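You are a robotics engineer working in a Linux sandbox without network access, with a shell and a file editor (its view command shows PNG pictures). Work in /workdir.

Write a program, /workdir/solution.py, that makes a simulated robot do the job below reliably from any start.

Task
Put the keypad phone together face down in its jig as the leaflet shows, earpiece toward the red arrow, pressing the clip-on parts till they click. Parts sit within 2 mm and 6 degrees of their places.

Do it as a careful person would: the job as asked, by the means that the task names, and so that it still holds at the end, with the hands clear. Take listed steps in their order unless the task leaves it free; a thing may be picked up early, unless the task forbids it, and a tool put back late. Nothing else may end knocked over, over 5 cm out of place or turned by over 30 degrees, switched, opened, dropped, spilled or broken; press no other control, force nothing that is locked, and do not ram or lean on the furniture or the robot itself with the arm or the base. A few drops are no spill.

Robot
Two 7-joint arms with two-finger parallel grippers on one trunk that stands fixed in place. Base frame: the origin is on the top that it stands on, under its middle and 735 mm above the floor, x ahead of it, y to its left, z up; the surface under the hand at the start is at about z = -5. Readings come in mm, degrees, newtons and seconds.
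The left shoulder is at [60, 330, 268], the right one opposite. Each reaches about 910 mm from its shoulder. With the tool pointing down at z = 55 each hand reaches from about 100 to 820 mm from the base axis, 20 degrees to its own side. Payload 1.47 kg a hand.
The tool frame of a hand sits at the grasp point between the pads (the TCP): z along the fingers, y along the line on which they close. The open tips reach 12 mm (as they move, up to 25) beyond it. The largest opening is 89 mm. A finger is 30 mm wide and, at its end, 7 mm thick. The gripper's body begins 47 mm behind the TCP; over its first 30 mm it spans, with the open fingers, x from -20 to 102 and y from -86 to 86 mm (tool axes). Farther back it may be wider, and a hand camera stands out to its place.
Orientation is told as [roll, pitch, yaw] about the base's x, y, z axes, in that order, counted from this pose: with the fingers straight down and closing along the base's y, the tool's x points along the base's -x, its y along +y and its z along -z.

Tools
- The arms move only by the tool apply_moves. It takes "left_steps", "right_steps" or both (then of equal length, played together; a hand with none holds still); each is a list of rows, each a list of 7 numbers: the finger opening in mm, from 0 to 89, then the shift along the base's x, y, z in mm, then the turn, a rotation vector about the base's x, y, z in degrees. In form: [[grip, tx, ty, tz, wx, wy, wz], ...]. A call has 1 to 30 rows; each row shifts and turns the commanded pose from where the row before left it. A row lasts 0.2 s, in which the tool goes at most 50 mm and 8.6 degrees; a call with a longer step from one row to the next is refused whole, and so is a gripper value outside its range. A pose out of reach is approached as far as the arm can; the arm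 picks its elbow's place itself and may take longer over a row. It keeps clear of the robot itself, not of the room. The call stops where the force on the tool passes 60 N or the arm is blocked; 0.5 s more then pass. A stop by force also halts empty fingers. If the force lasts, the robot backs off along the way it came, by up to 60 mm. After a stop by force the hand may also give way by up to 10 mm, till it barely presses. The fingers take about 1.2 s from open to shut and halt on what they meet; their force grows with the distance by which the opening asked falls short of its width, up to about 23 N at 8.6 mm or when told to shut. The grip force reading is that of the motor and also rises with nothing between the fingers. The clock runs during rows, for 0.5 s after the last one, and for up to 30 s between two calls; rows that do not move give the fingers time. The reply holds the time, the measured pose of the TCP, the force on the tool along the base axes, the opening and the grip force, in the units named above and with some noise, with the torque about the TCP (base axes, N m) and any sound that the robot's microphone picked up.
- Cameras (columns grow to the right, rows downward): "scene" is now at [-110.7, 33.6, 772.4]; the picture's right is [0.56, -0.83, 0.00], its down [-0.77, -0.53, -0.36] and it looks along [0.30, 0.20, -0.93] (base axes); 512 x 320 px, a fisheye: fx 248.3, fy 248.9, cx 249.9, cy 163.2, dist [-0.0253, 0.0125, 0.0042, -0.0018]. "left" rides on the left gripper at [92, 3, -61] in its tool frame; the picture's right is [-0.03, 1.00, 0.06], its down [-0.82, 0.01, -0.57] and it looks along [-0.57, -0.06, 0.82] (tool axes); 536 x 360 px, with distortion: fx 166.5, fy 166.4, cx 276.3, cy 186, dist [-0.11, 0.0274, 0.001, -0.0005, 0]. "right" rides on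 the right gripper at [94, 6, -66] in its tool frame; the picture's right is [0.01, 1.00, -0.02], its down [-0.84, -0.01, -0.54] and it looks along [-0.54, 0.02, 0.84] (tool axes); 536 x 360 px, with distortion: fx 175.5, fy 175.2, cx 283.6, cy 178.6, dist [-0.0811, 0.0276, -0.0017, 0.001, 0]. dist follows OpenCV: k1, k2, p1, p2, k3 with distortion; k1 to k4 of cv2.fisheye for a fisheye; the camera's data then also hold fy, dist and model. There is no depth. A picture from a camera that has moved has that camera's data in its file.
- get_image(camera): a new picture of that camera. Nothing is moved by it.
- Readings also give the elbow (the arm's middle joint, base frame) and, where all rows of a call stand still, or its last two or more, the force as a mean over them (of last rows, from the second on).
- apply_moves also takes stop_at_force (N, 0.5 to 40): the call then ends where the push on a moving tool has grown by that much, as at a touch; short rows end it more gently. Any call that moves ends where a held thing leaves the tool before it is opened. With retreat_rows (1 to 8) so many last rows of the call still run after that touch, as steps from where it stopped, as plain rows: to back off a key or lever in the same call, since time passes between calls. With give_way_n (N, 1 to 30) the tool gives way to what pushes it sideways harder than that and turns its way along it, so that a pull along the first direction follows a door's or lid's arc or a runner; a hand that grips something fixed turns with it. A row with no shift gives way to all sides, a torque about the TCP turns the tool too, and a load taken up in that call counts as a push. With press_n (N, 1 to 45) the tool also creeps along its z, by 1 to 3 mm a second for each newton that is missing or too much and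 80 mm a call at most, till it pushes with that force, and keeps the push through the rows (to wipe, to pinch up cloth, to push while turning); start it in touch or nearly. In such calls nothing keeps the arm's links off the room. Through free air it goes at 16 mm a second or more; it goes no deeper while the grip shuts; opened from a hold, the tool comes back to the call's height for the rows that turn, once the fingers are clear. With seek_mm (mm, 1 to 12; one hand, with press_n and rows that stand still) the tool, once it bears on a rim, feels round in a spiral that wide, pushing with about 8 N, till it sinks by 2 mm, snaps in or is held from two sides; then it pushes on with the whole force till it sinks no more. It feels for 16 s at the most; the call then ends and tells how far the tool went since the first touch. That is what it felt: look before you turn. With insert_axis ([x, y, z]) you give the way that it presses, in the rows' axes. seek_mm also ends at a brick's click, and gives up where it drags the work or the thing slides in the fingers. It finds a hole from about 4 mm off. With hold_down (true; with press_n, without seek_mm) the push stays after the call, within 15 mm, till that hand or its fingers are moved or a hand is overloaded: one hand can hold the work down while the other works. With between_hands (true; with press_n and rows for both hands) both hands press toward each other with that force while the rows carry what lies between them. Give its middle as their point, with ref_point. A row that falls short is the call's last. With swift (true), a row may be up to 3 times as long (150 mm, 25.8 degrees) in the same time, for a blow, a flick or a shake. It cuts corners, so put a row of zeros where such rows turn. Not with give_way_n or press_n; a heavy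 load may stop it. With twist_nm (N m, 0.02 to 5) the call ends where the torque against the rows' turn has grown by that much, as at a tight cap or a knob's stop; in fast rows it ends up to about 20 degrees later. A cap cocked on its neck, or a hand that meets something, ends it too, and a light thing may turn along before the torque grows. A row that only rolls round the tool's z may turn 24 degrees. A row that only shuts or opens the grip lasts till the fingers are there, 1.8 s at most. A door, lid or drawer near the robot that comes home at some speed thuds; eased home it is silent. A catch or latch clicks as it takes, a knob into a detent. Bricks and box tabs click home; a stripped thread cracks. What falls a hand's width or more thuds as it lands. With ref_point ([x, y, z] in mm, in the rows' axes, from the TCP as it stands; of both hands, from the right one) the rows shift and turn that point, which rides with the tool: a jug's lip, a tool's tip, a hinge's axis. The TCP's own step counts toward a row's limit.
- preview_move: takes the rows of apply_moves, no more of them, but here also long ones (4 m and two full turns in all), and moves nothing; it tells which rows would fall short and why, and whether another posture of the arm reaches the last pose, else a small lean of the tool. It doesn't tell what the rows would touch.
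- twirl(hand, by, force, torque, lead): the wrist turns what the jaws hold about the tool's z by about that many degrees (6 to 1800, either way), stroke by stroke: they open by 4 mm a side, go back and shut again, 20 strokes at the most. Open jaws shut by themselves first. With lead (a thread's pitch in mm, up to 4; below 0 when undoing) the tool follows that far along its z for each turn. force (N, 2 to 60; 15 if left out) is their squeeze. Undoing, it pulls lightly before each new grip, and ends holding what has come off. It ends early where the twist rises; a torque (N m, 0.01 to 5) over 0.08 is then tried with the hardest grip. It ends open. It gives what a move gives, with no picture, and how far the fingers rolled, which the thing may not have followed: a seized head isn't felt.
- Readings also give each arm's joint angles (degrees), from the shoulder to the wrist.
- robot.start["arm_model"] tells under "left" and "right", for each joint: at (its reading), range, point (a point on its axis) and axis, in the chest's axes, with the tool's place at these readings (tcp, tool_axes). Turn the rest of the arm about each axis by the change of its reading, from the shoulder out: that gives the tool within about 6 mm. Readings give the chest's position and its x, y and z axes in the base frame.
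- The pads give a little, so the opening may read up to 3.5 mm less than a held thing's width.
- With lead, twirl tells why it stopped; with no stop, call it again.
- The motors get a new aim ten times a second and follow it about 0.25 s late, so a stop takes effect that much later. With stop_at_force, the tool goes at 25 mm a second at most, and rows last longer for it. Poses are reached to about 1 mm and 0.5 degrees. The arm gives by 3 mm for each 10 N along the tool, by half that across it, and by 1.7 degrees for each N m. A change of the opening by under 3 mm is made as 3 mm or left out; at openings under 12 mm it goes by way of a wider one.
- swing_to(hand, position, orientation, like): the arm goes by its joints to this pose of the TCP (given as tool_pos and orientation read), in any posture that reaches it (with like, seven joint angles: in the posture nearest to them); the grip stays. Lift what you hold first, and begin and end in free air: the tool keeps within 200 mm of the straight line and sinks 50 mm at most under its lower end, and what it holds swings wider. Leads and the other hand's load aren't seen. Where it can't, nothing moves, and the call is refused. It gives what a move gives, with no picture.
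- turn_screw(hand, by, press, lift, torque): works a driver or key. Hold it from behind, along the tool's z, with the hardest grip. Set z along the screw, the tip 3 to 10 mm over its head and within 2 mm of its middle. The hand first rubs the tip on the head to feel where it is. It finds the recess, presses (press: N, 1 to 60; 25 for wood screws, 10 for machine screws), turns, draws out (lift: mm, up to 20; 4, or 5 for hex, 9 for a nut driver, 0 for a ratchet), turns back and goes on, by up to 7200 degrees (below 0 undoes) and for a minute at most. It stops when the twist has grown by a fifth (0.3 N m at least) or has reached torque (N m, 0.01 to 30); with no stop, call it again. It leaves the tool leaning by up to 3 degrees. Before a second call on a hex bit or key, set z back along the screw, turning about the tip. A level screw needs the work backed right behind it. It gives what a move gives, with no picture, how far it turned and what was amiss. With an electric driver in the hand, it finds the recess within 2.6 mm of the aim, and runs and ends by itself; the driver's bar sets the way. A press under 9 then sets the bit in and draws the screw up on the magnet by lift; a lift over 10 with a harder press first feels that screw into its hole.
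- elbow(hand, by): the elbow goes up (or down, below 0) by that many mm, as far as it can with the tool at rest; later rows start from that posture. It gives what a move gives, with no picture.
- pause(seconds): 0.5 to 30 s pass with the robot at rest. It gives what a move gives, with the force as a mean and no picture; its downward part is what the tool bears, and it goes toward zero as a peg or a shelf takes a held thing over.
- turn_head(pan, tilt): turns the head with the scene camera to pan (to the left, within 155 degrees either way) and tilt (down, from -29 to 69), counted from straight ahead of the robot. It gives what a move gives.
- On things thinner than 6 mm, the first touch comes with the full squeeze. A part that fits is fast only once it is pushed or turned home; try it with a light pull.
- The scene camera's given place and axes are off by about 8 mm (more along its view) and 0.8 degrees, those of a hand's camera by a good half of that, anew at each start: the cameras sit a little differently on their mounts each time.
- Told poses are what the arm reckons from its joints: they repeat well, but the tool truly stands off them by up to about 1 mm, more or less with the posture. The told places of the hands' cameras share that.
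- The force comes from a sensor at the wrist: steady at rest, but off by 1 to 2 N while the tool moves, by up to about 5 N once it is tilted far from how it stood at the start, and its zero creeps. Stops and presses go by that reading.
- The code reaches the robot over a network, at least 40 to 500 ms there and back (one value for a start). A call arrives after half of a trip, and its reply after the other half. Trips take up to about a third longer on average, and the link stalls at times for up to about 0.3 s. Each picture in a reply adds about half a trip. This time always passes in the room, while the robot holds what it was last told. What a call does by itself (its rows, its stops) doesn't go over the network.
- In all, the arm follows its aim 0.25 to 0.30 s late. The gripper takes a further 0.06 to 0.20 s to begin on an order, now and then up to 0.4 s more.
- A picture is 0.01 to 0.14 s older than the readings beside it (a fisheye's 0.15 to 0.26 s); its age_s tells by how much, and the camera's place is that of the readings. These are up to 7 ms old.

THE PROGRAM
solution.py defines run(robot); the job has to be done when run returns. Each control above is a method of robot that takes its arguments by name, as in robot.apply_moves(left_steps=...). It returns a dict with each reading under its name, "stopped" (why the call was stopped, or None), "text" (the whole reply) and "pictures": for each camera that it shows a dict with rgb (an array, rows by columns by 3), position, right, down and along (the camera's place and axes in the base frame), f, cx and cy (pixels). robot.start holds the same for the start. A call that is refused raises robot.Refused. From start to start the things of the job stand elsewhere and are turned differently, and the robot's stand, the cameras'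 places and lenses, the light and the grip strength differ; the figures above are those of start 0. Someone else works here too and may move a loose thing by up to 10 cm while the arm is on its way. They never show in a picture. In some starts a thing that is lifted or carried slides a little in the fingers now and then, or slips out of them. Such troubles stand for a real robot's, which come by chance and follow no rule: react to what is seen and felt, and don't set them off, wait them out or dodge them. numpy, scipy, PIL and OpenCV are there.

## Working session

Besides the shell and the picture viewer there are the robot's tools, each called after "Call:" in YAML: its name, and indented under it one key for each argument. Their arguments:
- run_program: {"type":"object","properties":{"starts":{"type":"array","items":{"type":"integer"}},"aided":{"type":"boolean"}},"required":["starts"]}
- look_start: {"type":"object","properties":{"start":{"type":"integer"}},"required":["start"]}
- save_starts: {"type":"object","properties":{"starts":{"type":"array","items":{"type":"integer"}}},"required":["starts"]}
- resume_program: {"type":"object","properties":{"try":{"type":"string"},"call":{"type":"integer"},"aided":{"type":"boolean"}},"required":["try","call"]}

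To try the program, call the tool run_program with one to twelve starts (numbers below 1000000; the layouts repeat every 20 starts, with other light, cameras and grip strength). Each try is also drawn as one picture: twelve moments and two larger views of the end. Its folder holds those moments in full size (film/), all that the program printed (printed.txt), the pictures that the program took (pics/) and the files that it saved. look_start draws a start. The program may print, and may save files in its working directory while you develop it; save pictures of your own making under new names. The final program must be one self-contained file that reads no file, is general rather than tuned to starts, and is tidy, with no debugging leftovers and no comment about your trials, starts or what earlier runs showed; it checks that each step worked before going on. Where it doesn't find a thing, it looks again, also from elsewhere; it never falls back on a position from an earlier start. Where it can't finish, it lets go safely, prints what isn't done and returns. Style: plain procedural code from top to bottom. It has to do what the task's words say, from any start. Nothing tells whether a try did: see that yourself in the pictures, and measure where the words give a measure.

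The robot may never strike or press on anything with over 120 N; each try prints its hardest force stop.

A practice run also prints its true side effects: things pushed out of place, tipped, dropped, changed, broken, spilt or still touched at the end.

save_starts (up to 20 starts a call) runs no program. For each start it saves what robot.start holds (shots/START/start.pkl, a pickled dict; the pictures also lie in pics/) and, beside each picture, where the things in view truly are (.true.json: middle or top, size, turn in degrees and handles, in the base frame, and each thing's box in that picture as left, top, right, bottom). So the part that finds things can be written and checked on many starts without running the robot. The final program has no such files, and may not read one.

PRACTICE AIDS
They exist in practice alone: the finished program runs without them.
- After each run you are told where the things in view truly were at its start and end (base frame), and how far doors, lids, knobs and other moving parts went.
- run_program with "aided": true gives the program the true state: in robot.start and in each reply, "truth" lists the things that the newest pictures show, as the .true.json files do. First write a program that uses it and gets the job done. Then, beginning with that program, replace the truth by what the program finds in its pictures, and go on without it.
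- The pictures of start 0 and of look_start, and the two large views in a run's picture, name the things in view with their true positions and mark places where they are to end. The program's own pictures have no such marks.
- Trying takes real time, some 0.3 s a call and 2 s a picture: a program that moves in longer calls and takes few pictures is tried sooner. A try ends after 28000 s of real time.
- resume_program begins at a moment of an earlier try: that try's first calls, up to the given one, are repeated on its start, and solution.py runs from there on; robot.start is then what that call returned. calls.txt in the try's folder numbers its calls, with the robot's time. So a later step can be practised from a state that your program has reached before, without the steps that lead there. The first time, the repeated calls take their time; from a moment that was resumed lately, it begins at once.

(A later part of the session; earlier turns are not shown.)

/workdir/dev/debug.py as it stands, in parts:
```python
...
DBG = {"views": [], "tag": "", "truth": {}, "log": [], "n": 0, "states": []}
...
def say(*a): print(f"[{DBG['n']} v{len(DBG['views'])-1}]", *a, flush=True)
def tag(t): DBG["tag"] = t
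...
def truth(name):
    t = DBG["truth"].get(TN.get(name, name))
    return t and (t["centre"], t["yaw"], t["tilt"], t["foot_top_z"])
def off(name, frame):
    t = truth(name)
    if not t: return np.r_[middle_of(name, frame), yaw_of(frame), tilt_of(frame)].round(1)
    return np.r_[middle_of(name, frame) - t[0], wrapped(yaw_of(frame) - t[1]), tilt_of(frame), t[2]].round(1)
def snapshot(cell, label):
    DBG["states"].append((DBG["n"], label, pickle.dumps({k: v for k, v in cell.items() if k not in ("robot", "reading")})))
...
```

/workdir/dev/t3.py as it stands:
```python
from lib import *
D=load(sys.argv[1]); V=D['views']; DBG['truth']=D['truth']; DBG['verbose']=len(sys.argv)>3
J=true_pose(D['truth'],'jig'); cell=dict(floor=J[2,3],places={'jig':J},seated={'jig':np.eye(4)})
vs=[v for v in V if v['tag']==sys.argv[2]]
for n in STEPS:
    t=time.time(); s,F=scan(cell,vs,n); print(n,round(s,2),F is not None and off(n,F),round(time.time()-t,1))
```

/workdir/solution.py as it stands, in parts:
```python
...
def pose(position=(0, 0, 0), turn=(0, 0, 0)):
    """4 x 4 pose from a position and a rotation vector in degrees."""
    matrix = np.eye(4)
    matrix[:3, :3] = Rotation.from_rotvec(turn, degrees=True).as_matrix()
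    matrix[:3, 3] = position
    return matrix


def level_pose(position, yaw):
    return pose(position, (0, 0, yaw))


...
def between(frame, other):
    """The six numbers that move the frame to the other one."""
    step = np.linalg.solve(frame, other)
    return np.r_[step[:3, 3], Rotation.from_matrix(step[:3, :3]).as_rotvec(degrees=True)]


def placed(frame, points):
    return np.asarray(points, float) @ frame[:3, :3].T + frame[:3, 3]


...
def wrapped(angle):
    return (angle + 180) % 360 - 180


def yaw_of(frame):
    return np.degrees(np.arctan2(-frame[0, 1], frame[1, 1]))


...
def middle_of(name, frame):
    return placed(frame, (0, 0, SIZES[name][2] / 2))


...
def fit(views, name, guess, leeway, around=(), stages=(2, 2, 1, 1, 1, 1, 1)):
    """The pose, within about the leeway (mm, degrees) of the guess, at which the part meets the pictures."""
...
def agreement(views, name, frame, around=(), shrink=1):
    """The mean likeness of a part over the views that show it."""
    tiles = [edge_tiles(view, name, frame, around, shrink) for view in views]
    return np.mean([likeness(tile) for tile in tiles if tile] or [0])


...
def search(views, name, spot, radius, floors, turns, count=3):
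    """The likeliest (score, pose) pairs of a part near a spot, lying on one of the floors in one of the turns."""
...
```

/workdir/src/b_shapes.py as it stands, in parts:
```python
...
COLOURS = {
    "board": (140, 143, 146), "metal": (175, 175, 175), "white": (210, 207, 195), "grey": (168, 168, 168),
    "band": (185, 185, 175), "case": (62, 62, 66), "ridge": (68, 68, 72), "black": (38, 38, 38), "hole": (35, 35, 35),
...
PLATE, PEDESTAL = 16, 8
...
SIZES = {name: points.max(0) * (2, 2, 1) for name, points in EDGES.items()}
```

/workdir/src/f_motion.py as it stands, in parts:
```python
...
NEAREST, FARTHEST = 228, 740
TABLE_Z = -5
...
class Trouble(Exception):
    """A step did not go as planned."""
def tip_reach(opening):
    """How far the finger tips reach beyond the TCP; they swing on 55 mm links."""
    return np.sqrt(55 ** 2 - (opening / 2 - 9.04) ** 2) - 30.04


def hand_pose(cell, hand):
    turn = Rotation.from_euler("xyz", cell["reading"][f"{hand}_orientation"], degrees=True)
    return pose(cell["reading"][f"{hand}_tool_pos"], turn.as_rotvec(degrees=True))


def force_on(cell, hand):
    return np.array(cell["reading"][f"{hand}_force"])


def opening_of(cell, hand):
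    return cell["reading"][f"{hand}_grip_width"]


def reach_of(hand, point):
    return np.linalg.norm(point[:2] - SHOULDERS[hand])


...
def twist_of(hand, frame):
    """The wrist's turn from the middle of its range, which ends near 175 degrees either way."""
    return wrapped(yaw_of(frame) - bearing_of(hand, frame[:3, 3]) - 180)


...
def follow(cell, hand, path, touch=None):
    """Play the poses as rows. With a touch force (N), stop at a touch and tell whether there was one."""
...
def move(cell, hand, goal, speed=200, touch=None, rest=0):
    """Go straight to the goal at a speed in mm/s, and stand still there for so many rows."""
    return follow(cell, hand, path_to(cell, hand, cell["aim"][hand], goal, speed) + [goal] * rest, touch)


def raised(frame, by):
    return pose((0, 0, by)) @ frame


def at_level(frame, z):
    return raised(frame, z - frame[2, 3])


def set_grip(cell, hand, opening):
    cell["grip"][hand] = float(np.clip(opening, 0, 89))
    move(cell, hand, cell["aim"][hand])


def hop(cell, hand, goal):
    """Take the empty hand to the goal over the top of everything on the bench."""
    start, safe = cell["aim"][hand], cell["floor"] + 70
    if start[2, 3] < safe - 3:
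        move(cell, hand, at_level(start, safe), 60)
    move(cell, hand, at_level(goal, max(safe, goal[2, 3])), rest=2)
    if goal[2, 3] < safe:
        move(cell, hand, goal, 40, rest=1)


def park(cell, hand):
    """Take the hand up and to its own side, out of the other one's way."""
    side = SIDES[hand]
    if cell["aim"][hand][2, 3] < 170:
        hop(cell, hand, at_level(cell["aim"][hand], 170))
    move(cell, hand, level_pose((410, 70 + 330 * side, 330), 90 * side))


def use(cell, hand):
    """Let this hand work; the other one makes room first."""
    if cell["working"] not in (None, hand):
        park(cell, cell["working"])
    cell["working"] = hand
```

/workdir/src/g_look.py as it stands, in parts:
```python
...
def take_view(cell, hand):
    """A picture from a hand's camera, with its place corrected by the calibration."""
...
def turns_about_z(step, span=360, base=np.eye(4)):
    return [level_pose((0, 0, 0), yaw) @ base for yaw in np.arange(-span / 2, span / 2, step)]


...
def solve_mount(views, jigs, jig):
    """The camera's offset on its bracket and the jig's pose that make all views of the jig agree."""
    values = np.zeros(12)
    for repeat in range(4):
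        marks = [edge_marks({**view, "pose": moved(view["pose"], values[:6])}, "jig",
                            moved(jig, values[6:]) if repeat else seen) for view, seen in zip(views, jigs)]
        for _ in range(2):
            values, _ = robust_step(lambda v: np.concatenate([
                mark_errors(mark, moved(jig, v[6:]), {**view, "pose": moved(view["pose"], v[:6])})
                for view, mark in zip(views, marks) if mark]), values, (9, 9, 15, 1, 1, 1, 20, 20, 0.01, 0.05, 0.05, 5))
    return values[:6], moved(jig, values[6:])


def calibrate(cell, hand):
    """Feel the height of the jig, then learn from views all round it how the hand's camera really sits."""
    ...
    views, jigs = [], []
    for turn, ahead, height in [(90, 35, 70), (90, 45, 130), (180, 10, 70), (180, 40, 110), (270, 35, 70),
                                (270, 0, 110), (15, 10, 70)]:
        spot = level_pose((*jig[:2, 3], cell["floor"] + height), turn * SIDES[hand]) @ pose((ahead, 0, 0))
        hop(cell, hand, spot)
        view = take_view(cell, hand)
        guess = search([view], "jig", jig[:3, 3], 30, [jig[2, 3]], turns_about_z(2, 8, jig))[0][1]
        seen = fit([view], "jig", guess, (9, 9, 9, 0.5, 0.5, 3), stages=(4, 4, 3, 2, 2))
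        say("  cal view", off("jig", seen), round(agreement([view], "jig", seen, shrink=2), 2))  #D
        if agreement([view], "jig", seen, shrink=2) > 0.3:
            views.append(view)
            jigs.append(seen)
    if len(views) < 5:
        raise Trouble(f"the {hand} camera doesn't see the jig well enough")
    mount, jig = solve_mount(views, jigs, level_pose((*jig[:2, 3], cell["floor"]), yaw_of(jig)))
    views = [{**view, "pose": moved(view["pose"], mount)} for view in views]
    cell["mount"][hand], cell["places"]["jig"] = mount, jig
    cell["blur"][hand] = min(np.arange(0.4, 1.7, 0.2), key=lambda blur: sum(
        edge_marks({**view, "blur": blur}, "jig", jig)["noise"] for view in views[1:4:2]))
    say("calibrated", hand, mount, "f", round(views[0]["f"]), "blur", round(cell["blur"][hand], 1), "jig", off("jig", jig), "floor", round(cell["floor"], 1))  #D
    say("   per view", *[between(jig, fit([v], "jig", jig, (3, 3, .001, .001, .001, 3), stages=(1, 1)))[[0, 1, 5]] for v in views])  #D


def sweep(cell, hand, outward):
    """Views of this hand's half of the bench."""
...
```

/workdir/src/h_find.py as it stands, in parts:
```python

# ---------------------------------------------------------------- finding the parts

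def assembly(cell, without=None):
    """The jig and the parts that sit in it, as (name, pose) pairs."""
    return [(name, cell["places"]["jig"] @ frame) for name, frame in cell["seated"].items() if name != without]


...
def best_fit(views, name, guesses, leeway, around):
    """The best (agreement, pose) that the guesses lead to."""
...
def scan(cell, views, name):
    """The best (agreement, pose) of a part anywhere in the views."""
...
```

View /workdir/pics/a.png

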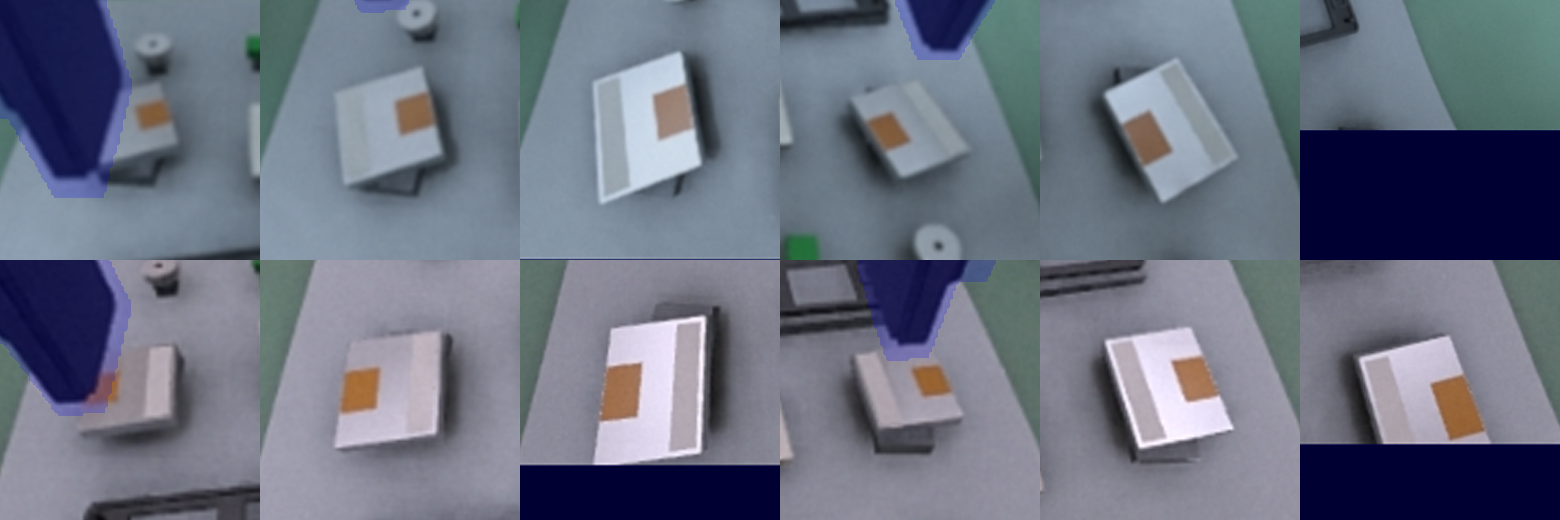

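```bash
cd /workdir && sed -i 's/"board": (140, 143, 146), "metal": (175, 175, 175)/"board": (118, 120, 123), "metal": (185, 185, 185)/' src/b_shapes.py && cd dev; python3 t3.py 011_start20 out > /tmp/a.txt & python3 t3.py 011_start21 out > /tmp/b.txt; wait; paste /tmp/a.txt /tmp/b.txt | tr -s ' ' | grep "displ\|shell\|round\|frame"
cd /workdir; cat >> src/h_find.py <<'EOF'


def survey(cell, views):
    """Note where each part lies; look again from the other side for those that aren't clear."""
    found = {name: scan(cell, views, name) for name in STEPS}
    unclear = [name for name in STEPS if found[name][0] < SURE]
    if unclear:
        views = [view for hand in hands_in_turn(cell) for view in sweep(cell, hand, False)]
        for name in unclear:
            found[name] = max(found[name], scan(cell, views, name), key=lambda pair: pair[0])
    cell["places"].update({name: frame for name, (score, frame) in found.items() if score > LIKELY})
    say("survey", *[f"{n[:7]} {s:.2f}" + (f" {off(n, F)}" if F is not None and (np.abs(off(n, F)[:3]).max() > 4) else "") + "," for n, (s, F) in found.items()])  #D


def hands_in_turn(cell):
    return sorted(SIDES, key=lambda hand: hand != cell["working"])


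def strain(cell, hand, frame):
    """How ill a pose suits a hand: from 100 on, it is out of reach or too close to the leaflet."""
    reach, twist = reach_of(hand, frame[:3, 3]), abs(twist_of(hand, frame))
    ahead = placed(np.linalg.solve(cell["bench"], frame), [(-115, 0, 0), (0, 90, 0), (0, -90, 0)])[:, 1].max()
    return (100 * (not NEAREST < reach < FARTHEST) + 100 * (ahead > 195) + 3 * max(twist - 140, 0)
            + reach / 50 + twist / 100)


def close_views(cell, hand, over, length):
    """A steep view and then a slanting one of what lies under a pose of the hand."""
    over = level_pose((*over[:2, 3], cell["floor"] + 58), yaw_of(over))
    beyond = 70 - length / 5
    spots = [over @ pose(shift) for shift in [(beyond, 0, 0), (25, 45, 0), (25, -45, 0), (0, 50, 0), (0, -50, 0)]]
    cell["grip"][hand], views = 89, []
    for spot in (min(spots, key=lambda spot: strain(cell, hand, spot) // 100), over):
        hop(cell, hand, spot)
        views.append(take_view(cell, hand))
    return views


def locate(cell, hand, name, over):
    """The exact pose of a part that was last seen about under this pose of the hand, or None."""
    last = cell["places"][name]
    views = close_views(cell, hand, over, SIZES[name].max())
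    guesses = search(views, name, middle_of(name, last), 12, cell["floor"] + np.array([0, PEDESTAL]), turns_about_z(3, 12, pose() @ level_pose((0, 0, 0), yaw_of(last))), 1)
    score, frame = best_fit(views, name, guesses, (4, 4, 4, 2, 2, 8), assembly(cell))
    say("locate", name, round(score, 2), off(name, frame), "foot", round(frame[2, 3] - cell["floor"], 2))  #D
    if score < LIKELY:
        return None
    return fit(views, name, level_pose((*frame[:2, 3], cell["floor"] + PEDESTAL), yaw_of(frame)), (2, 2, 0.1, 0.01, 0.01, 3), assembly(cell), (1, 1, 1))
EOF
python3 - <<'EOF'
s=open('/workdir/src/h_find.py').read()
s=s.replace('finding the parts\n\n','finding the parts\n\nLIKELY, SURE = 0.5, 0.7\n\n\n')
open('/workdir/src/h_find.py','w').write(s)
s=open('/workdir/src/f_motion.py').read()
s=s.replace('''    start, safe = cell["aim"][hand], cell["floor"] + 70
''','''    start = cell["aim"][hand]
    safe = cell["floor"] + 45 + tip_reach(min(opening_of(cell, hand), cell["grip"][hand]))
''').replace('''    cell["working"] = hand
''','''    cell["working"], cell["floor"] = hand, cell["floors"].get(hand, cell["floor"])
    if "jig" in cell["places"]:
        cell["places"]["jig"] = at_level(cell["places"]["jig"], cell["floor"])
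''')
open('/workdir/src/f_motion.py','w').write(s)
s=open('/workdir/src/g_look.py').read()
s=s.replace('''    cell["mount"][hand], cell["places"]["jig"] = mount, jig
''','''    cell["mount"][hand], cell["places"]["jig"] = mount, level_pose(jig[:3, 3], yaw_of(jig))
''').replace('20, 20, 0.01, 0.05, 0.05, 5','20, 20, 0.001, 0.002, 0.002, 5')
s='\n'.join(l for l in s.split('\n') if 'cal view' not in l)
open('/workdir/src/g_look.py','w').write(s)
EOF
cat > src/i_job.py <<'EOF'


# ---------------------------------------------------------------- taking and carrying

def width_across(name, jaws):
    return SIZES[name][0 if jaws % 180 else 1]


def grasp_on(name, jaws):
    """The hand's pose in the frame of the part that it holds."""
    step = STEPS[name]
    return level_pose((0, step["shift"], step["tips"] + tip_reach(width_across(name, jaws))), jaws)


def choose_grasp(cell, name):
    """The hand, the jaws' yaw and the one of the part's like poses that suit both its place and its seat."""
    step = STEPS[name]
    seat = cell["places"]["jig"] @ step["seat"]
    options = [(hand, jaws, cell["places"][name] @ level_pose((0, 0, 0), turn))
               for hand in SIDES for jaws in step["jaws"] for turn in range(0, 360, step["repeats"])]
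    return min(options, key=lambda option: (
        sum(strain(cell, option[0], frame @ grasp_on(name, option[1])) for frame in (option[2], seat))
        + 5 * (option[0] != cell["working"]) + abs(wrapped(2 * (yaw_of(option[2]) - yaw_of(seat)))) / 9))


def lower(cell, hand, goal, speed=12):
    """Lower the hand to the goal with care; after a touch it backs off a little. Tells how far short it is."""
    if move(cell, hand, goal, speed, touch=4):
        move(cell, hand, raised(cell["aim"][hand], 1), 10)
    return hand_pose(cell, hand)[2, 3] - goal[2, 3]


def settle(cell, hand, goal):
    """The arm comes to rest up to a millimetre off its aim, anew each time: bob till it is at the goal."""
    for _ in range(6):
        if np.all(np.abs(between(goal, hand_pose(cell, hand))[:3]) < (0.6, 0.5, 0.3)):
            return
        follow(cell, hand, [raised(goal, 3), raised(goal, 1.5), goal, goal])


def pick(cell, name):
    """Take the part. Tells the hand and the part's pose in it."""
    step = STEPS[name]
    hand, jaws, cell["places"][name] = choose_grasp(cell, name)
    use(cell, hand)
    grasp, width = grasp_on(name, jaws), width_across(name, jaws)
    frame = locate(cell, hand, name, cell["places"][name] @ grasp)
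    goal = frame @ grasp
    cell["grip"][hand] = width + 7
    hop(cell, hand, raised(goal, SIZES[name][2] + 8))
    if lower(cell, hand, goal) > 1.5:
        raise Trouble(f"the fingers met something beside the {name}")
    settle(cell, hand, goal)
    set_grip(cell, hand, width - step["squeeze"] if step["squeeze"] else 0)
    move(cell, hand, goal, rest=1)
    held = np.linalg.solve(hand_pose(cell, hand), frame)
    say("grip", hand, jaws, "opening", opening_of(cell, hand), cell["reading"][hand + "_finger_force"], between(frame @ grasp, hand_pose(cell, hand)), force_on(cell, hand))  #D
    held = pose((held[0, 3], 0, held[2, 3]), (0, 0, -jaws))
    return hand, held


def carry(cell, hand, name, held, goal):
    """Bring the held part over the goal."""
    level = max(cell["floor"] + 26, *(frame[2, 3] + SIZES[other][2] + 4 for other, frame in assembly(cell)))
    level += tip_reach(opening_of(cell, hand)) + max(STEPS[name]["tips"], 0)
    move(cell, hand, at_level(cell["aim"][hand], level), 40)
    tag(name + " lifted"); take_view(cell, hand)  #D
    move(cell, hand, at_level(goal @ np.linalg.inv(held), level), 120)


# ---------------------------------------------------------------- putting a part in

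def seat_of(cell, name):
    host = STEPS[name]["host"]
    host_seat = STEPS[host]["seat"] if host in STEPS else np.eye(4)
    return cell["places"]["jig"] @ cell["seated"][host] @ np.linalg.solve(host_seat, STEPS[name]["seat"])


def sight(cell, hand, name, held, first):
    """Measure in one picture the jig, the part that guides the held one, and how the held one sits in the hand."""
    view, tool, host = take_view(cell, hand), hand_pose(cell, hand), STEPS[name]["host"]
    load = [(name, tool @ held)]
    was = cell["places"]["jig"], held  #D
    jig = cell["places"]["jig"] = fit([view], "jig", cell["places"]["jig"], (3, 3, 0.001, 0.001, 0.001, 2),
                                      assembly(cell, "jig") + load, (3, 2, 1, 1, 1) if first else (1, 1, 1))
    if host != "jig":
        cell["seated"][host] = np.linalg.solve(jig, fit([view], host, jig @ cell["seated"][host],
                                                        (0.03, 0.03, 0.001, 0.001, 0.001, 0.03), assembly(cell, host) + load, (1, 1, 1)))
    held = np.linalg.solve(tool, fit([view], name, tool @ held, (0.1, 0.1, 0.05, 0.2, 0.2, 0.05), assembly(cell), (1, 1, 1)))
    say("  sight jig", between(was[0], jig)[[0, 1, 5]], "host", between(STEPS[host]["seat"] if host != "jig" else np.eye(4), cell["seated"][host])[[0, 1, 5]], "held", between(was[1], held), round(agreement([view], name, tool @ held, assembly(cell)), 2)); DBG["views"][-1]["scene"] = assembly(cell) + [(name, tool @ held)]  #D
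    return held


NUDGES = [(0, 0), (0, 0), (0.5, 0), (-0.5, 0), (0, 0.5), (0, -0.5), (0, 0), (1, 0), (-1, 0),
          (0.6, 0.6), (-0.6, -0.6), (0.6, -0.6), (-0.6, 0.6)]


def insert(cell, hand, name, held):
    """Dab the held part on its seat, a little elsewhere each time, till it sinks in."""
    depth = STEPS[name]["depth"]
    lower(cell, hand, raised(seat_of(cell, name) @ np.linalg.inv(held), depth + 3.5))
    for count, nudge in enumerate(NUDGES):
        if count in (0, 1, 6):
            tag(name + " sight")  #D
            held = sight(cell, hand, name, held, count == 0)
        seat = seat_of(cell, name)
        goal = seat @ np.linalg.inv(held) @ pose((*nudge, 0))
        follow(cell, hand, [at_level(cell["aim"][hand], goal[2, 3] + depth + 3), raised(goal, depth + 3),
                            raised(goal, depth + 1.5)])
        touched = move(cell, hand, raised(goal, -2), 3, touch=2.5)
        at = between(seat, hand_pose(cell, hand) @ held)
        say("  dab", nudge, touched, at, force_on(cell, hand))  #D
        if at[2] < 0.45 * depth:
            return


def release(cell, hand, name):
    set_grip(cell, hand, opening_of(cell, hand) + STEPS[name]["slack"])
    move(cell, hand, raised(cell["aim"][hand], SIZES[name][2] + 8), 25)


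def pat(cell, hand, name, spot, force):
    """Press on a spot of a seated part with the shut fingers. Tells how much higher it is than it should be."""
    yaw = min((90, 270) if name != "earpiece" else (0, 180), key=lambda yaw: abs(wrapped(yaw_of(seat_of(cell, name)) + yaw - yaw_of(cell["aim"][hand]))))
    goal = seat_of(cell, name) @ level_pose(np.add(spot, (0, 0, tip_reach(0))), yaw)
    cell["grip"][hand] = 0
    hop(cell, hand, raised(goal, 10))
    set_grip(cell, hand, 0)
    move(cell, hand, raised(goal, -3), 5, touch=4)
    say("  pat", spot, between(goal, hand_pose(cell, hand))[:3], force_on(cell, hand))  #D
    while force_on(cell, hand)[2] < force - 4:
        move(cell, hand, raised(cell["aim"][hand], -1.5), 4)
        say("    press", between(goal, hand_pose(cell, hand))[:3], force_on(cell, hand), opening_of(cell, hand))  #D
        if cell["clicks"]:
            break
    move(cell, hand, raised(goal, 10), 15)


def mount_part(cell, name):
    snapshot(cell, name); tag(name); say("==", name)  #D
    hand, held = pick(cell, name)
    carry(cell, hand, name, held, seat_of(cell, name))
    insert(cell, hand, name, held)
    release(cell, hand, name)
    cell["grip"][hand] = 89
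    hop(cell, hand, at_level(cell["aim"][hand] @ pose((35, 0, 0)), cell["floor"] + 70))
    tag(name + " placed")  #D
    view = take_view(cell, hand)
    jig = cell["places"]["jig"] = fit([view], "jig", cell["places"]["jig"], (3, 3, 0.001, 0.001, 0.001, 2),
                                      assembly(cell, "jig") + [(name, seat_of(cell, name))], (2, 1, 1, 1))
    frame = fit([view], name, seat_of(cell, name), (1, 1, 0.001, 0.001, 0.001, 2), assembly(cell), (2, 1, 1, 1))
    say("  placed", between(seat_of(cell, name), frame), round(agreement([view], name, frame, assembly(cell)), 2), truth(name), off(name, frame)); DBG["views"][-1]["scene"] = assembly(cell) + [(name, frame)]  #D
    cell["clicks"] = 0
    pat(cell, hand, name, {"front shell": (0, -4, 2), "earpiece": (0, 1.5, 5.3), "rear frame": (0, 2, 7.8), "circuit board": (0, 2, 3.2)}.get(name, (0, 0, SIZES[name][2])), STEPS[name]["press"] or 0)
    cell["seated"][name] = np.linalg.solve(jig, frame)
EOF
cat > src/z_run.py <<'EOF'


def prepare(cell):
    for hand in SIDES:
        park(cell, hand)
    views = []
    for hand in ("right", "left"):
        tag("cal")  #D
        calibrate(cell, hand)
        cell.setdefault("bench", cell["places"]["jig"])
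        tag("out")  #D
        views += sweep(cell, hand, True)
    survey(cell, views)


def run(robot):
    cell = {"robot": robot, "reading": robot.start, "grip": dict.fromkeys(SIDES, 89), "working": None, "clicks": 0,
            "mount": {}, "blur": dict.fromkeys(SIDES, 0.9), "floor": TABLE_Z + 8, "floors": {}, "places": {},
            "seated": {"jig": np.eye(4)}}
    cell["aim"] = {hand: hand_pose(cell, hand) for hand in SIDES}
    if resume(cell): return assemble(cell)  #D
    prepare(cell)
    assemble(cell)


def assemble(cell):
    for name in STEPS:
        if name in cell["seated"]: continue  #D
        mount_part(cell, name)
EOF
cat >> dev/debug.py <<'EOF'
RESUME = None
def resume(cell):
    if RESUME: cell.update(pickle.loads(RESUME[1])); DBG["n"] = RESUME[0]
    return bool(RESUME)
EOF
cat > dev/res.py <<'EOF'
# res.py RUN label [extra.py] -> builds solution.py that resumes at the snapshot; prints the call number
import sys,pickle,glob,os
d=glob.glob('/workdir/runs/'+sys.argv[1])[-1]; S=[s for s in pickle.load(open(d+'/dbg.pkl','rb'))['states'] if s[1].startswith(sys.argv[2]) or str(s[0])==sys.argv[2]][0]
open('/tmp/res.py','w').write(f'RESUME = ({S[0]}, {S[2]!r})\n'+(open(sys.argv[3]).read() if len(sys.argv)>3 else ''))
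os.system('/workdir/build.sh dev /tmp/res.py'); print(os.path.basename(d),'call',S[0])
EOF
cat > p.sh <<'EOF'
#!/bin/bash
cat /workdir/runs/$1/printed.txt | sed 's/  */ /g; s/\[ /[/g; s/ \]/]/g; s/, /,/g; s/\([ \[-]\)0\./\1./g' | cut -c1-${2:-220}
EOF
chmod +x p.sh; ./build.sh dev
```

```text
front shell 0.92 [ 0.7 0.1 0.2 -0.1 0.3 0. ] 3.0	front shell 0.75 [ 0.5 -0.6 0.9 0.1 0.4 0. ] 3.0
round menu key 0.97 [ 0.2 0.7 -0.9 81.7 0.7 0. ] 0.3	round menu key 0.67 [ 72.9 -78.3 0.4 69.2 0.2 0. ] 0.3
display 0.85 [ 0.3 0.5 -0.2 -0.5 0.7 0. ] 1.2	display 0.94 [ 0.4 -0.5 0.6 0.7 0.5 0. ] 1.2
rear frame 0.93 [0.9 0.2 0.2 0.6 0.2 0. ] 2.7	rear frame 0.89 [-1. -0.2 0.3 -0.2 0.4 0. ] 2.8
1049 solution.py
```

Call:
run_program:
  starts: [20,21]
  aided: true

```text
start 20: the program ran to its end; ended at 226 s after 126 calls; force stops 0; side effects: none; picture: runs/012_start20/film.png
truly, at the start (base frame, mm): front shell middle [300.0, 143.0, 17.0], turned 91.0 degrees; display middle [258.0, 249.0, 15.0], turned 103.0 degrees; keypad middle [333.0, 228.0, 15.0], turned -92.0 degrees; round menu key middle [267.0, 308.0, 15.0], turned -97.0 degrees; green call key middle [322.0, 301.0, 15.0], turned -97.0 degrees; red call key middle [376.0, 295.0, 15.0], turned -97.0 degrees; earpiece middle [398.0, 221.0, 14.0], turned -97.0 degrees; green circuit board middle [258.0, -82.0, 13.0], turned -94.0 degrees; camera middle [378.0, -90.0, 14.0], turned 65.0 degrees; ringer speaker middle [387.0, -163.0, 14.0], turned 68.0 degrees; rear frame middle [250.0, -169.0, 18.0], turned 83.0 degrees; small battery middle [368.0, -246.0, 15.0], turned 7.0 degrees; orange back cover middle [231.0, -251.0, 16.0], turned -96.0 degrees; keypad phone leaflet middle [584.0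, -23.0, 128.0], turned -96.0 degrees; phone jig middle [314.0, 25.0, 13.0], turned -97.0 degrees; keypad phone parts board middle [319.0, 25.0, 7.0], turned -97.0 degrees
truly, at the end (base frame, mm): front shell middle [269.0, 35.0, 28.0], turned -90.0 degrees; display middle [258.0, 249.0, 15.0], turned 103.0 degrees; keypad middle [333.0, 228.0, 15.0], turned -92.0 degrees; round menu key middle [267.0, 308.0, 15.0], turned -97.0 degrees; green call key middle [322.0, 301.0, 15.0], turned -97.0 degrees; red call key middle [376.0, 295.0, 15.0], turned -97.0 degrees; earpiece middle [398.0, 221.0, 14.0], turned -97.0 degrees; green circuit board middle [258.0, -82.0, 13.0], turned -94.0 degrees; camera middle [378.0, -90.0, 14.0], turned 65.0 degrees; ringer speaker middle [387.0, -163.0, 14.0], turned 68.0 degrees; rear frame middle [250.0, -169.0, 18.0], turned 83.0 degrees; small battery middle [368.0, -246.0, 15.0], turned 7.0 degrees; orange back cover middle [231.0, -251.0, 16.0], turned -96.0 degrees; phone jig middle [314.0, 25.0, 13.0], turned -97.0 degrees; keypad phone parts board middle [319.0, 25.0, 7.0], turned -97.0 degrees; keypad phone leaflet middle [584.0, -23.0, 128.0], turned -96.0 degrees
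                                                                                                                                                                                                                                                                                                                                                                                                                                                                                                                                                                                                                                                                                                                                                                                                                                                                                                                                                                                                                                                                                                                                                                                                                                                                                                                                                                                                                                                                                                                                                                                                                                                                                                                                                                                                                                                                                                                                                                                                                                                                                                                                                                                                                                                                                                                                                                                                                                                                                                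                                                                           real 199 cpu 31 views 31

start 21: the program ran to its end; ended at 340 s after 210 calls; force stops 0; side effects: the hand isn't clear of kp green; picture: runs/012_start21/film.png
truly, at the start (base frame, mm): front shell middle [281.0, 60.0, 16.0], turned 97.0 degrees; display middle [220.0, 140.0, 14.0], turned -81.0 degrees; keypad middle [297.0, 161.0, 14.0], turned -80.0 degrees; round menu key middle [216.0, 225.0, 14.0], turned -85.0 degrees; green call key middle [270.0, 230.0, 14.0], turned -85.0 degrees; red call key middle [325.0, 235.0, 14.0], turned -85.0 degrees; earpiece middle [359.0, 169.0, 13.0], turned 76.0 degrees; green circuit board middle [290.0, -151.0, 13.0], turned -95.0 degrees; camera middle [411.0, -135.0, 14.0], turned 96.0 degrees; ringer speaker middle [426.0, -201.0, 13.0], turned -80.0 degrees; rear frame middle [287.0, -246.0, 17.0], turned 91.0 degrees; small battery middle [437.0, -296.0, 14.0], turned -149.0 degrees; orange back cover middle [292.0, -329.0, 15.0], turned 91.0 degrees; keypad phone leaflet middle [587.0, 9.0, 122.0], turned -84.0 degrees; phone jig middle [321.0, -41.0, 12.0], turned -85.0 degrees; keypad phone parts board middle [326.0, -41.0, 6.0], turned -85.0 degrees
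truly, at the end (base frame, mm): front shell middle [323.0, -42.0, 26.0], turned -85.0 degrees; display middle [220.0, 140.0, 14.0], turned -81.0 degrees; keypad middle [297.0, 161.0, 14.0], turned -80.0 degrees; round menu key middle [216.0, 225.0, 14.0], turned -85.0 degrees; green call key middle [317.0, -59.0, 26.0], turned -85.0 degrees; earpiece middle [359.0, 169.0, 13.0], turned 76.0 degrees; green circuit board middle [290.0, -151.0, 13.0], turned -95.0 degrees; camera middle [411.0, -135.0, 14.0], turned 96.0 degrees; ringer speaker middle [426.0, -201.0, 13.0], turned -80.0 degrees; rear frame middle [287.0, -246.0, 17.0], turned 91.0 degrees; small battery middle [437.0, -296.0, 14.0], turned -149.0 degrees; orange back cover middle [292.0, -329.0, 15.0], turned 91.0 degrees; phone jig middle [321.0, -41.0, 12.0], turned -85.0 degrees; keypad phone parts board middle [326.0, -41.0, 6.0], turned -85.0 degrees; keypad phone leaflet middle [587.0, 9.0, 122.0], turned -84.0 degrees
                                                                                                                                                                                                                                                                                                                                                                                                                                                                                                                                                                                                                                                                                                                                                                                                                                                                                                                                                                                                                                                                                                                                                                                                                                                                                                                                                                                                                                                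                                                                                                                                                                                                                                                                                                                                                                                                                                                                                                                                                                                                                                                                                                                                                                                                                                                                                                                                                                                                                                                                                                                           real 301 cpu 33 views 45
```

```bash
cd /workdir && ./p.sh 012_start20 | head -120
```

```text
[4 v0] find_jig [.67 .62 .58] [.94 .51 .53] [-3.2 .9 1.9 .4 .2 .]
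[26 v7] calibrated right [6.96 23.94 -9.44 5.81 -3.3 -3.08] f 174 blur .6 jig [-37.3 8. .1 1.3 . .] floor 3.6
[26 v7] per view [.53 -.29 .32] [.04 1.24 .06] [.74 .43 .21] [-2.21 .3 -2.27] [.09 .16 .18] [-.52 .39 -.62]
[36 v11] find_jig [.69 .68 .46] [.61 .58 .28] [-44.5 4.1 -.7 . .6 .]
[58 v18] calibrated left [3.9 -1.27 -.79 -.86 1.25 -9.56] f 173 blur .6 jig [-45.9 6. .3 8.9 . .] floor 3.8
[58 v18] per view [. -.24 .02] [-.09 .14 .13] [.01 1.4 .07] [.01 .01 .17] [-.35 .44 .04]
[64 v21] survey front s .95 [-6.6 1.2 .1 8.9 3.6 .],red cal .96 [2.6 10.4 1.4 6.4 .9 .],green c .98,round m .99 [.8 -6.9 -2.9 83.8 .9 .],keypad .98 [12.3 4.8 2.3 9.1 3.8 .],display .94 [-6.5 -6.4 -4.4 8.6 2.6 .],earpiec 
[64 v21] == front shell
[68 v23] locate front shell .53 [.8 -1. -.5 9. 3.5 .] foot 7.5
[77 v23] grip left 90 opening 58.5 20.8 [-.51 -.2 .45 .1 -.1 -.06] [1.4 . 2.7]
[82 v25] sight jig [-2.03 .87 1.] host [. . .] held [-.07 .34 .05 -.31 -.08 -.01] .18
[84 v25] dab (0,0) True [-.67 -.11 2.55 -.31 .02 -.18] [.5 .1 .8]
[85 v26] sight jig [-.81 .44 .02] host [. . .] held [.04 .26 .04 -.19 -.18 .] .19
[87 v26] dab (0,0) True [-.35 -.11 2.7 -.11 -.06 -.2] [.1 . .7]
[89 v26] dab (0.5,0) True [-.63 .4 2.8 -.11 -.06 -.2] [-.1 -.1 .7]
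[91 v26] dab (-.5,0) True [-.37 -.41 2.6 -.11 -.06 -.2] [.4 -.1 1.2]
[93 v26] dab (0,0.5) True [-.65 . 2.6 -.11 -.06 -.2] [.3 .1 .6]
[95 v26] dab (0,-.5) True [.27 .36 2.7 -.11 -.06 -.2] [.7 -.1 .6]
[96 v27] sight jig [-.98 .23 .5] host [. . .] held [-.12 -. -.01 -.16 -.24 -.01] .2
[98 v27] dab (0,0) True [-.19 -.33 2.8 -.07 -.1 -.11] [. . .8]
[100 v27] dab (1,0) True [-.32 .92 2.5 .03 -.1 -.11] [.6 .1 .6]
[102 v27] dab (-1,0) True [.08 -.71 2.7 .03 -.1 -.11] [.1 . .3]
[104 v27] dab (0.6,0.6) True [-.52 .93 2.7 .03 -.1 -.11] [.5 -.1 .7]
[106 v27] dab (-.6,-.6) True [.87 -1. 2.7 -.07 -.1 -.11] [-.1 -.4 .8]
[108 v27] dab (0.6,-.6) True [.45 .43 2.6 -.07 -.1 -.11] [.3 . 1.]
[110 v27] dab (-.6,0.6) True [-.32 -.83 2.8 -.07 -.1 -.11] [.5 -.3 .8]
[115 v28] placed [-2.21 .76 . -. -. 3.09] .81 ([269.0,35.0,28.0],-90.0,2,[19.0,36.0]) [.8 3.7 -3. 8. . 2.]
[119 v28] pat (0,-4,2) [.02 -.07 3.24] [.1 .2 1.]
[120 v28] == red call key
[126 v30] locate red call key .45 [-6.8 .9 -2.3 9.9 1.7 .] foot 5.06
Traceback (most recent call last):
 File "solution.py",line 1042,in run
 try: _run(Spy(robot))
 ~~~~^^^^^^^^^^^^
 File "solution.py",line 999,in run
 assemble(cell)
 ~~~~~~~~^^^^^^
 File "solution.py",line 1005,in assemble
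 mount_part(cell,name)
 ~~~~~~~~~~^^^^^^^^^^^^
 File "solution.py",line 962,in mount_part
 hand,held = pick(cell,name)
 ~~~~^^^^^^^^^^^^
 File "solution.py",line 869,in pick
 goal = frame @ grasp
 ~~~~~~^~~~~~~
ValueError: matmul: Input operand 0 does not have enough dimensions (has 0,gufunc core with signature (n?,k),(k,m?)->(n?,m?) requires 1)
Traceback (most recent call last):
 File "solution.py",line 1042,in run
 try: _run(Spy(robot))
 ~~~~^^^^^^^^^^^^
 File "solution.py",line 999,in run
 assemble(cell)
 ~~~~~~~~^^^^^^
 File "solution.py",line 1005,in assemble
 mount_part(cell,name)
 ~~~~~~~~~~^^^^^^^^^^^^
 File "solution.py",line 962,in mount_part
 hand,held = pick(cell,name)
 ~~~~^^^^^^^^^^^^
 File "solution.py",line 869,in pick
 goal = frame @ grasp
 ~~~~~~^~~~~~~
ValueError: matmul: Input operand 0 does not have enough dimensions (has 0,gufunc core with signature (n?,k),(k,m?)->(n?,m?) requires 1)

 real 199 cpu 31 views 31
```

```bash
cd /workdir && ./p.sh 012_start21 | head -200
```

```text
[4 v0] find_jig [.72 .69 .66] [.93 .63 .58] [-3.4 7.9 5.1 .8 .3 .]
[26 v7] calibrated right [3.09 2.62 8.29 -.25 -.09 .41] f 180 blur .6 jig [-.1 -.5 .4 .3 . .] floor 2.9
[26 v7] per view [.05 .04 .07] [-.06 -.05 .1] [-.16 .11 -.06] [-.03 -.08 .03] [.11 -.04 -.11] [-.05 .03 -.06] [-.13 .07 .09]
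[36 v11] find_jig [.64 .62 .61] [.95 .55 .56] [-2.8 4.4 -8.3 .9 .2 .]
[58 v18] calibrated left [-4.13 .56 -9.32 .06 .09 .3] f 176 blur .4 jig [.4 -.2 .5 .7 . .] floor 3.0
[58 v18] per view [.06 .03 -.04] [-.07 -.08 -.05] [-.01 .14 .03] [.03 .05 -.02] [-.03 -.22 .14] [-.16 -.13 .08] [-.02 .07 -.08]
[78 v27] survey front s .73,red cal .96,green c .96,round m .85,keypad .94,display .94,earpiec .96,circuit .85,ringer .98,camera .97,rear fr .88,battery .97,back co .87,
[78 v27] == front shell
[83 v29] locate front shell .77 [.3 .1 .3 -.3 .1 .] foot 8.12
[92 v29] grip right 270 opening 56.0 26.3 [-.12 .58 .05 -. . -.24] [.1 -.4 .2]
[97 v31] sight jig [.38 -.26 -.4] host [. . .] held [-. -.43 .18 -.03 -.15 -.07] .63
[99 v31] dab (0,0) True [-.42 1.58 2.69 .27 -.15 -.] [-.2 -.6 1.]
[100 v32] sight jig [-.02 -.08 -.06] host [. . .] held [-.09 -.04 .13 .17 .17 -.] .72
[102 v32] dab (0,0) True [-.39 1.02 3.42 -.06 -.09 .16] [-.3 -1. .6]
[104 v32] dab (0.5,0) True [-.55 .43 3.32 -.06 -.09 .16] [-.3 -.9 .7]
[106 v32] dab (-.5,0) True [-.18 1.14 3.22 .04 -.09 .16] [-.4 -.7 .7]
[108 v32] dab (0,0.5) True [.7 .82 3.22 -.06 -.09 .16] [-.6 -.9 .6]
[110 v32] dab (0,-.5) True [-.4 .92 3.22 -.06 -.09 .16] [-.1 -.6 .6]
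[111 v33] sight jig [-.36 .25 -.1] host [. . .] held [-.18 .22 .04 .18 .08 -.03] .61
[113 v33] dab (0,0) True [-.23 .69 3.46 .12 -.01 .23] [-.4 -.8 .4]
[115 v33] dab (1,0) True [-.39 -.64 3.27 .02 .09 -.27] [-.3 -.2 1.]
[117 v33] dab (-1,0) True [-.36 1.61 3.46 .12 -.01 -.27] [-.1 -.5 .4]
[119 v33] dab (0.6,0.6) True [.15 -.55 3.16 .12 -.01 -.27] [-.4 -.6 .5]
[121 v33] dab (-.6,-.6) True [-.83 .85 3.36 .12 -.01 -.27] [. -.7 .2]
[123 v33] dab (0.6,-.6) True [-1.43 -.3 3.46 .12 -.01 -.27] [-.2 -.9 -.1]
[125 v33] dab (-.6,0.6) True [.7 1.05 3.36 .22 -.01 .23] [. -.6 .9]
[130 v34] placed [.14 -1.04 . -. . -.04] .8 ([323.0,-41.0,26.0],-84.0,1,[19.0,33.0]) [-1.1 -.2 -1.8 -.7 . 1.]
[134 v34] pat (0,-4,2) [.17 . 1.94] [. -.5 -.4]
[135 v34] == red call key
[142 v36] locate red call key .93 [.4 .6 .7 .4 .5 .] foot 7.81
[151 v36] grip left 180 opening 11.9 27.3 [-.49 -.3 .05 . -. .32] [.1 -.4 -.2]
[156 v38] sight jig [-.13 -1.68 .25] host [-.01 -.99 -.08] held [-.26 -.01 .07 -.01 . -.] .73
[158 v38] dab (0,0) True [.72 .57 3.3 -.11 .2 -.19] [-.1 -.1 .5]
[159 v39] sight jig [.01 .03 .02] host [-.15 -.94 -.1] held [-.14 -.01 .04 -. .1 .] .61
[161 v39] dab (0,0) True [.7 .49 3.34 -.11 .3 -.18] [-.1 -.1 .5]
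[163 v39] dab (0.5,0) True [-.43 .19 3.54 -.11 .3 -.18] [. -.6 .7]
[165 v39] dab (-.5,0) True [1.07 .63 3.53 -.01 -.2 -.18] [.1 -.4 .5]
[167 v39] dab (0,0.5) True [-.33 -.34 3.43 -.01 -.2 -.18] [. -.1 .7]
[169 v39] dab (0,-.5) True [.36 .59 3.73 -.01 -.2 -.18] [.1 -.2 .7]
[170 v40] sight jig [-.04 -.09 .05] host [-.23 -.89 -.03] held [.1 . -.03 .02 .02 .] .61
[172 v40] dab (0,0) True [.52 .56 3.71 .01 -.08 .2] [.2 -.2 .8]
[174 v40] dab (1,0) True [-.78 .09 3.41 .01 -.18 .2] [-.2 -.3 .2]
[176 v40] dab (-1,0) True [.99 -.28 3.51 .01 -.18 .2] [.1 -.4 .3]
[178 v40] dab (0.6,0.6) True [-.05 -.58 3.81 .01 -.18 .2] [.3 -.2 .2]
[180 v40] dab (-.6,-.6) True [1.12 1.01 3.51 .01 -.18 .2] [. -.3 .6]
[182 v40] dab (0.6,-.6) True [-.69 .51 3.71 -.09 .31 .2] [-.1 -.6 .4]
[184 v40] dab (-.6,0.6) True [.63 -.32 3.71 -.09 .31 .2] [-.1 -.3 .6]
[189 v41] placed [-1.01 1.51 -. . -. -2.61] .93 ([316.0,-25.0,26.0],-84.0,15,[20.0,31.0]) [.2 2.1 -3.1 -3. . 15.]
[193 v41] pat (0,0,np.float64(7.7)) [.2 -.5 3.74] [-.3 -.5 .5]
[194 v41] == green call key
[200 v43] locate green call key .9 [.7 -.4 1.7 1. 1.9 .] foot 8.84
[207 v43] grip left 180 opening 11.9 27.8 [.28 -.09 .23 -.1 .1 .02] [-.4 -.2 .6]
Traceback (most recent call last):
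 File "solution.py",line 1042,in run
 try: _run(Spy(robot))
 ~~~~^^^^^^^^^^^^
 File "solution.py",line 999,in run
 assemble(cell)
 ~~~~~~~~^^^^^^
 File "solution.py",line 1005,in assemble
 mount_part(cell,name)
 ~~~~~~~~~~^^^^^^^^^^^^
 File "solution.py",line 963,in mount_part
 carry(cell,hand,name,held,seat_of(cell,name))
 ~~~~~^^^^^^^^^^^^^^^^^^^^^^^^^^^^^^^^^^^^^^^^^^^^^
 File "solution.py",line 889,in carry
 move(cell,hand,at_level(goal @ np.linalg.inv(held),level),120)
 ~~~~^^^^^^^^^^^^^^^^^^^^^^^^^^^^^^^^^^^^^^^^^^^^^^^^^^^^^^^^^^^^^^
 File "solution.py",line 584,in move
 return follow(cell,hand,path_to(cell,hand,cell["aim"][hand],goal,speed) + [goal] * rest,touch)
 File "solution.py",line 576,in follow
 raise Trouble(reply["stopped"] or f"the {hand} hand fell short of its aim")
<run_path>.Trouble: stopped in row 13 (left hand): the held thing left the tool; the commanded pose is now the measured one
"solution.py",line 999,in run
 assemble(cell)
 ~~~~~~~~^^^^^^
 File "solution.py",line 1005,in assemble
 mount_part(cell,name)
 ~~~~~~~~~~^^^^^^^^^^^^
 File "solution.py",line 963,in mount_part
 carry(cell,hand,name,held,seat_of(cell,name))
 ~~~~~^^^^^^^^^^^^^^^^^^^^^^^^^^^^^^^^^^^^^^^^^^^^^
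 File "solution.py",line 889,in carry
 move(cell,hand,at_level(goal @ np.linalg.inv(held),level),120)
 ~~~~^^^^^^^^^^^^^^^^^^^^^^^^^^^^^^^^^^^^^^^^^^^^^^^^^^^^^^^^^^^^^^
 File "solution.py",line 584,in move
 return follow(cell,hand,path_to(cell,hand,cell["aim"][hand],goal,speed) + [goal] * rest,touch)
 File "solution.py",line 576,in follow
 raise Trouble(reply["stopped"] or f"the {hand} hand fell short of its aim")
<run_path>.Trouble: stopped in row 13 (left hand): the held thing left the tool; the commanded pose is now the measured one

 real 301 cpu 33 views 45
```

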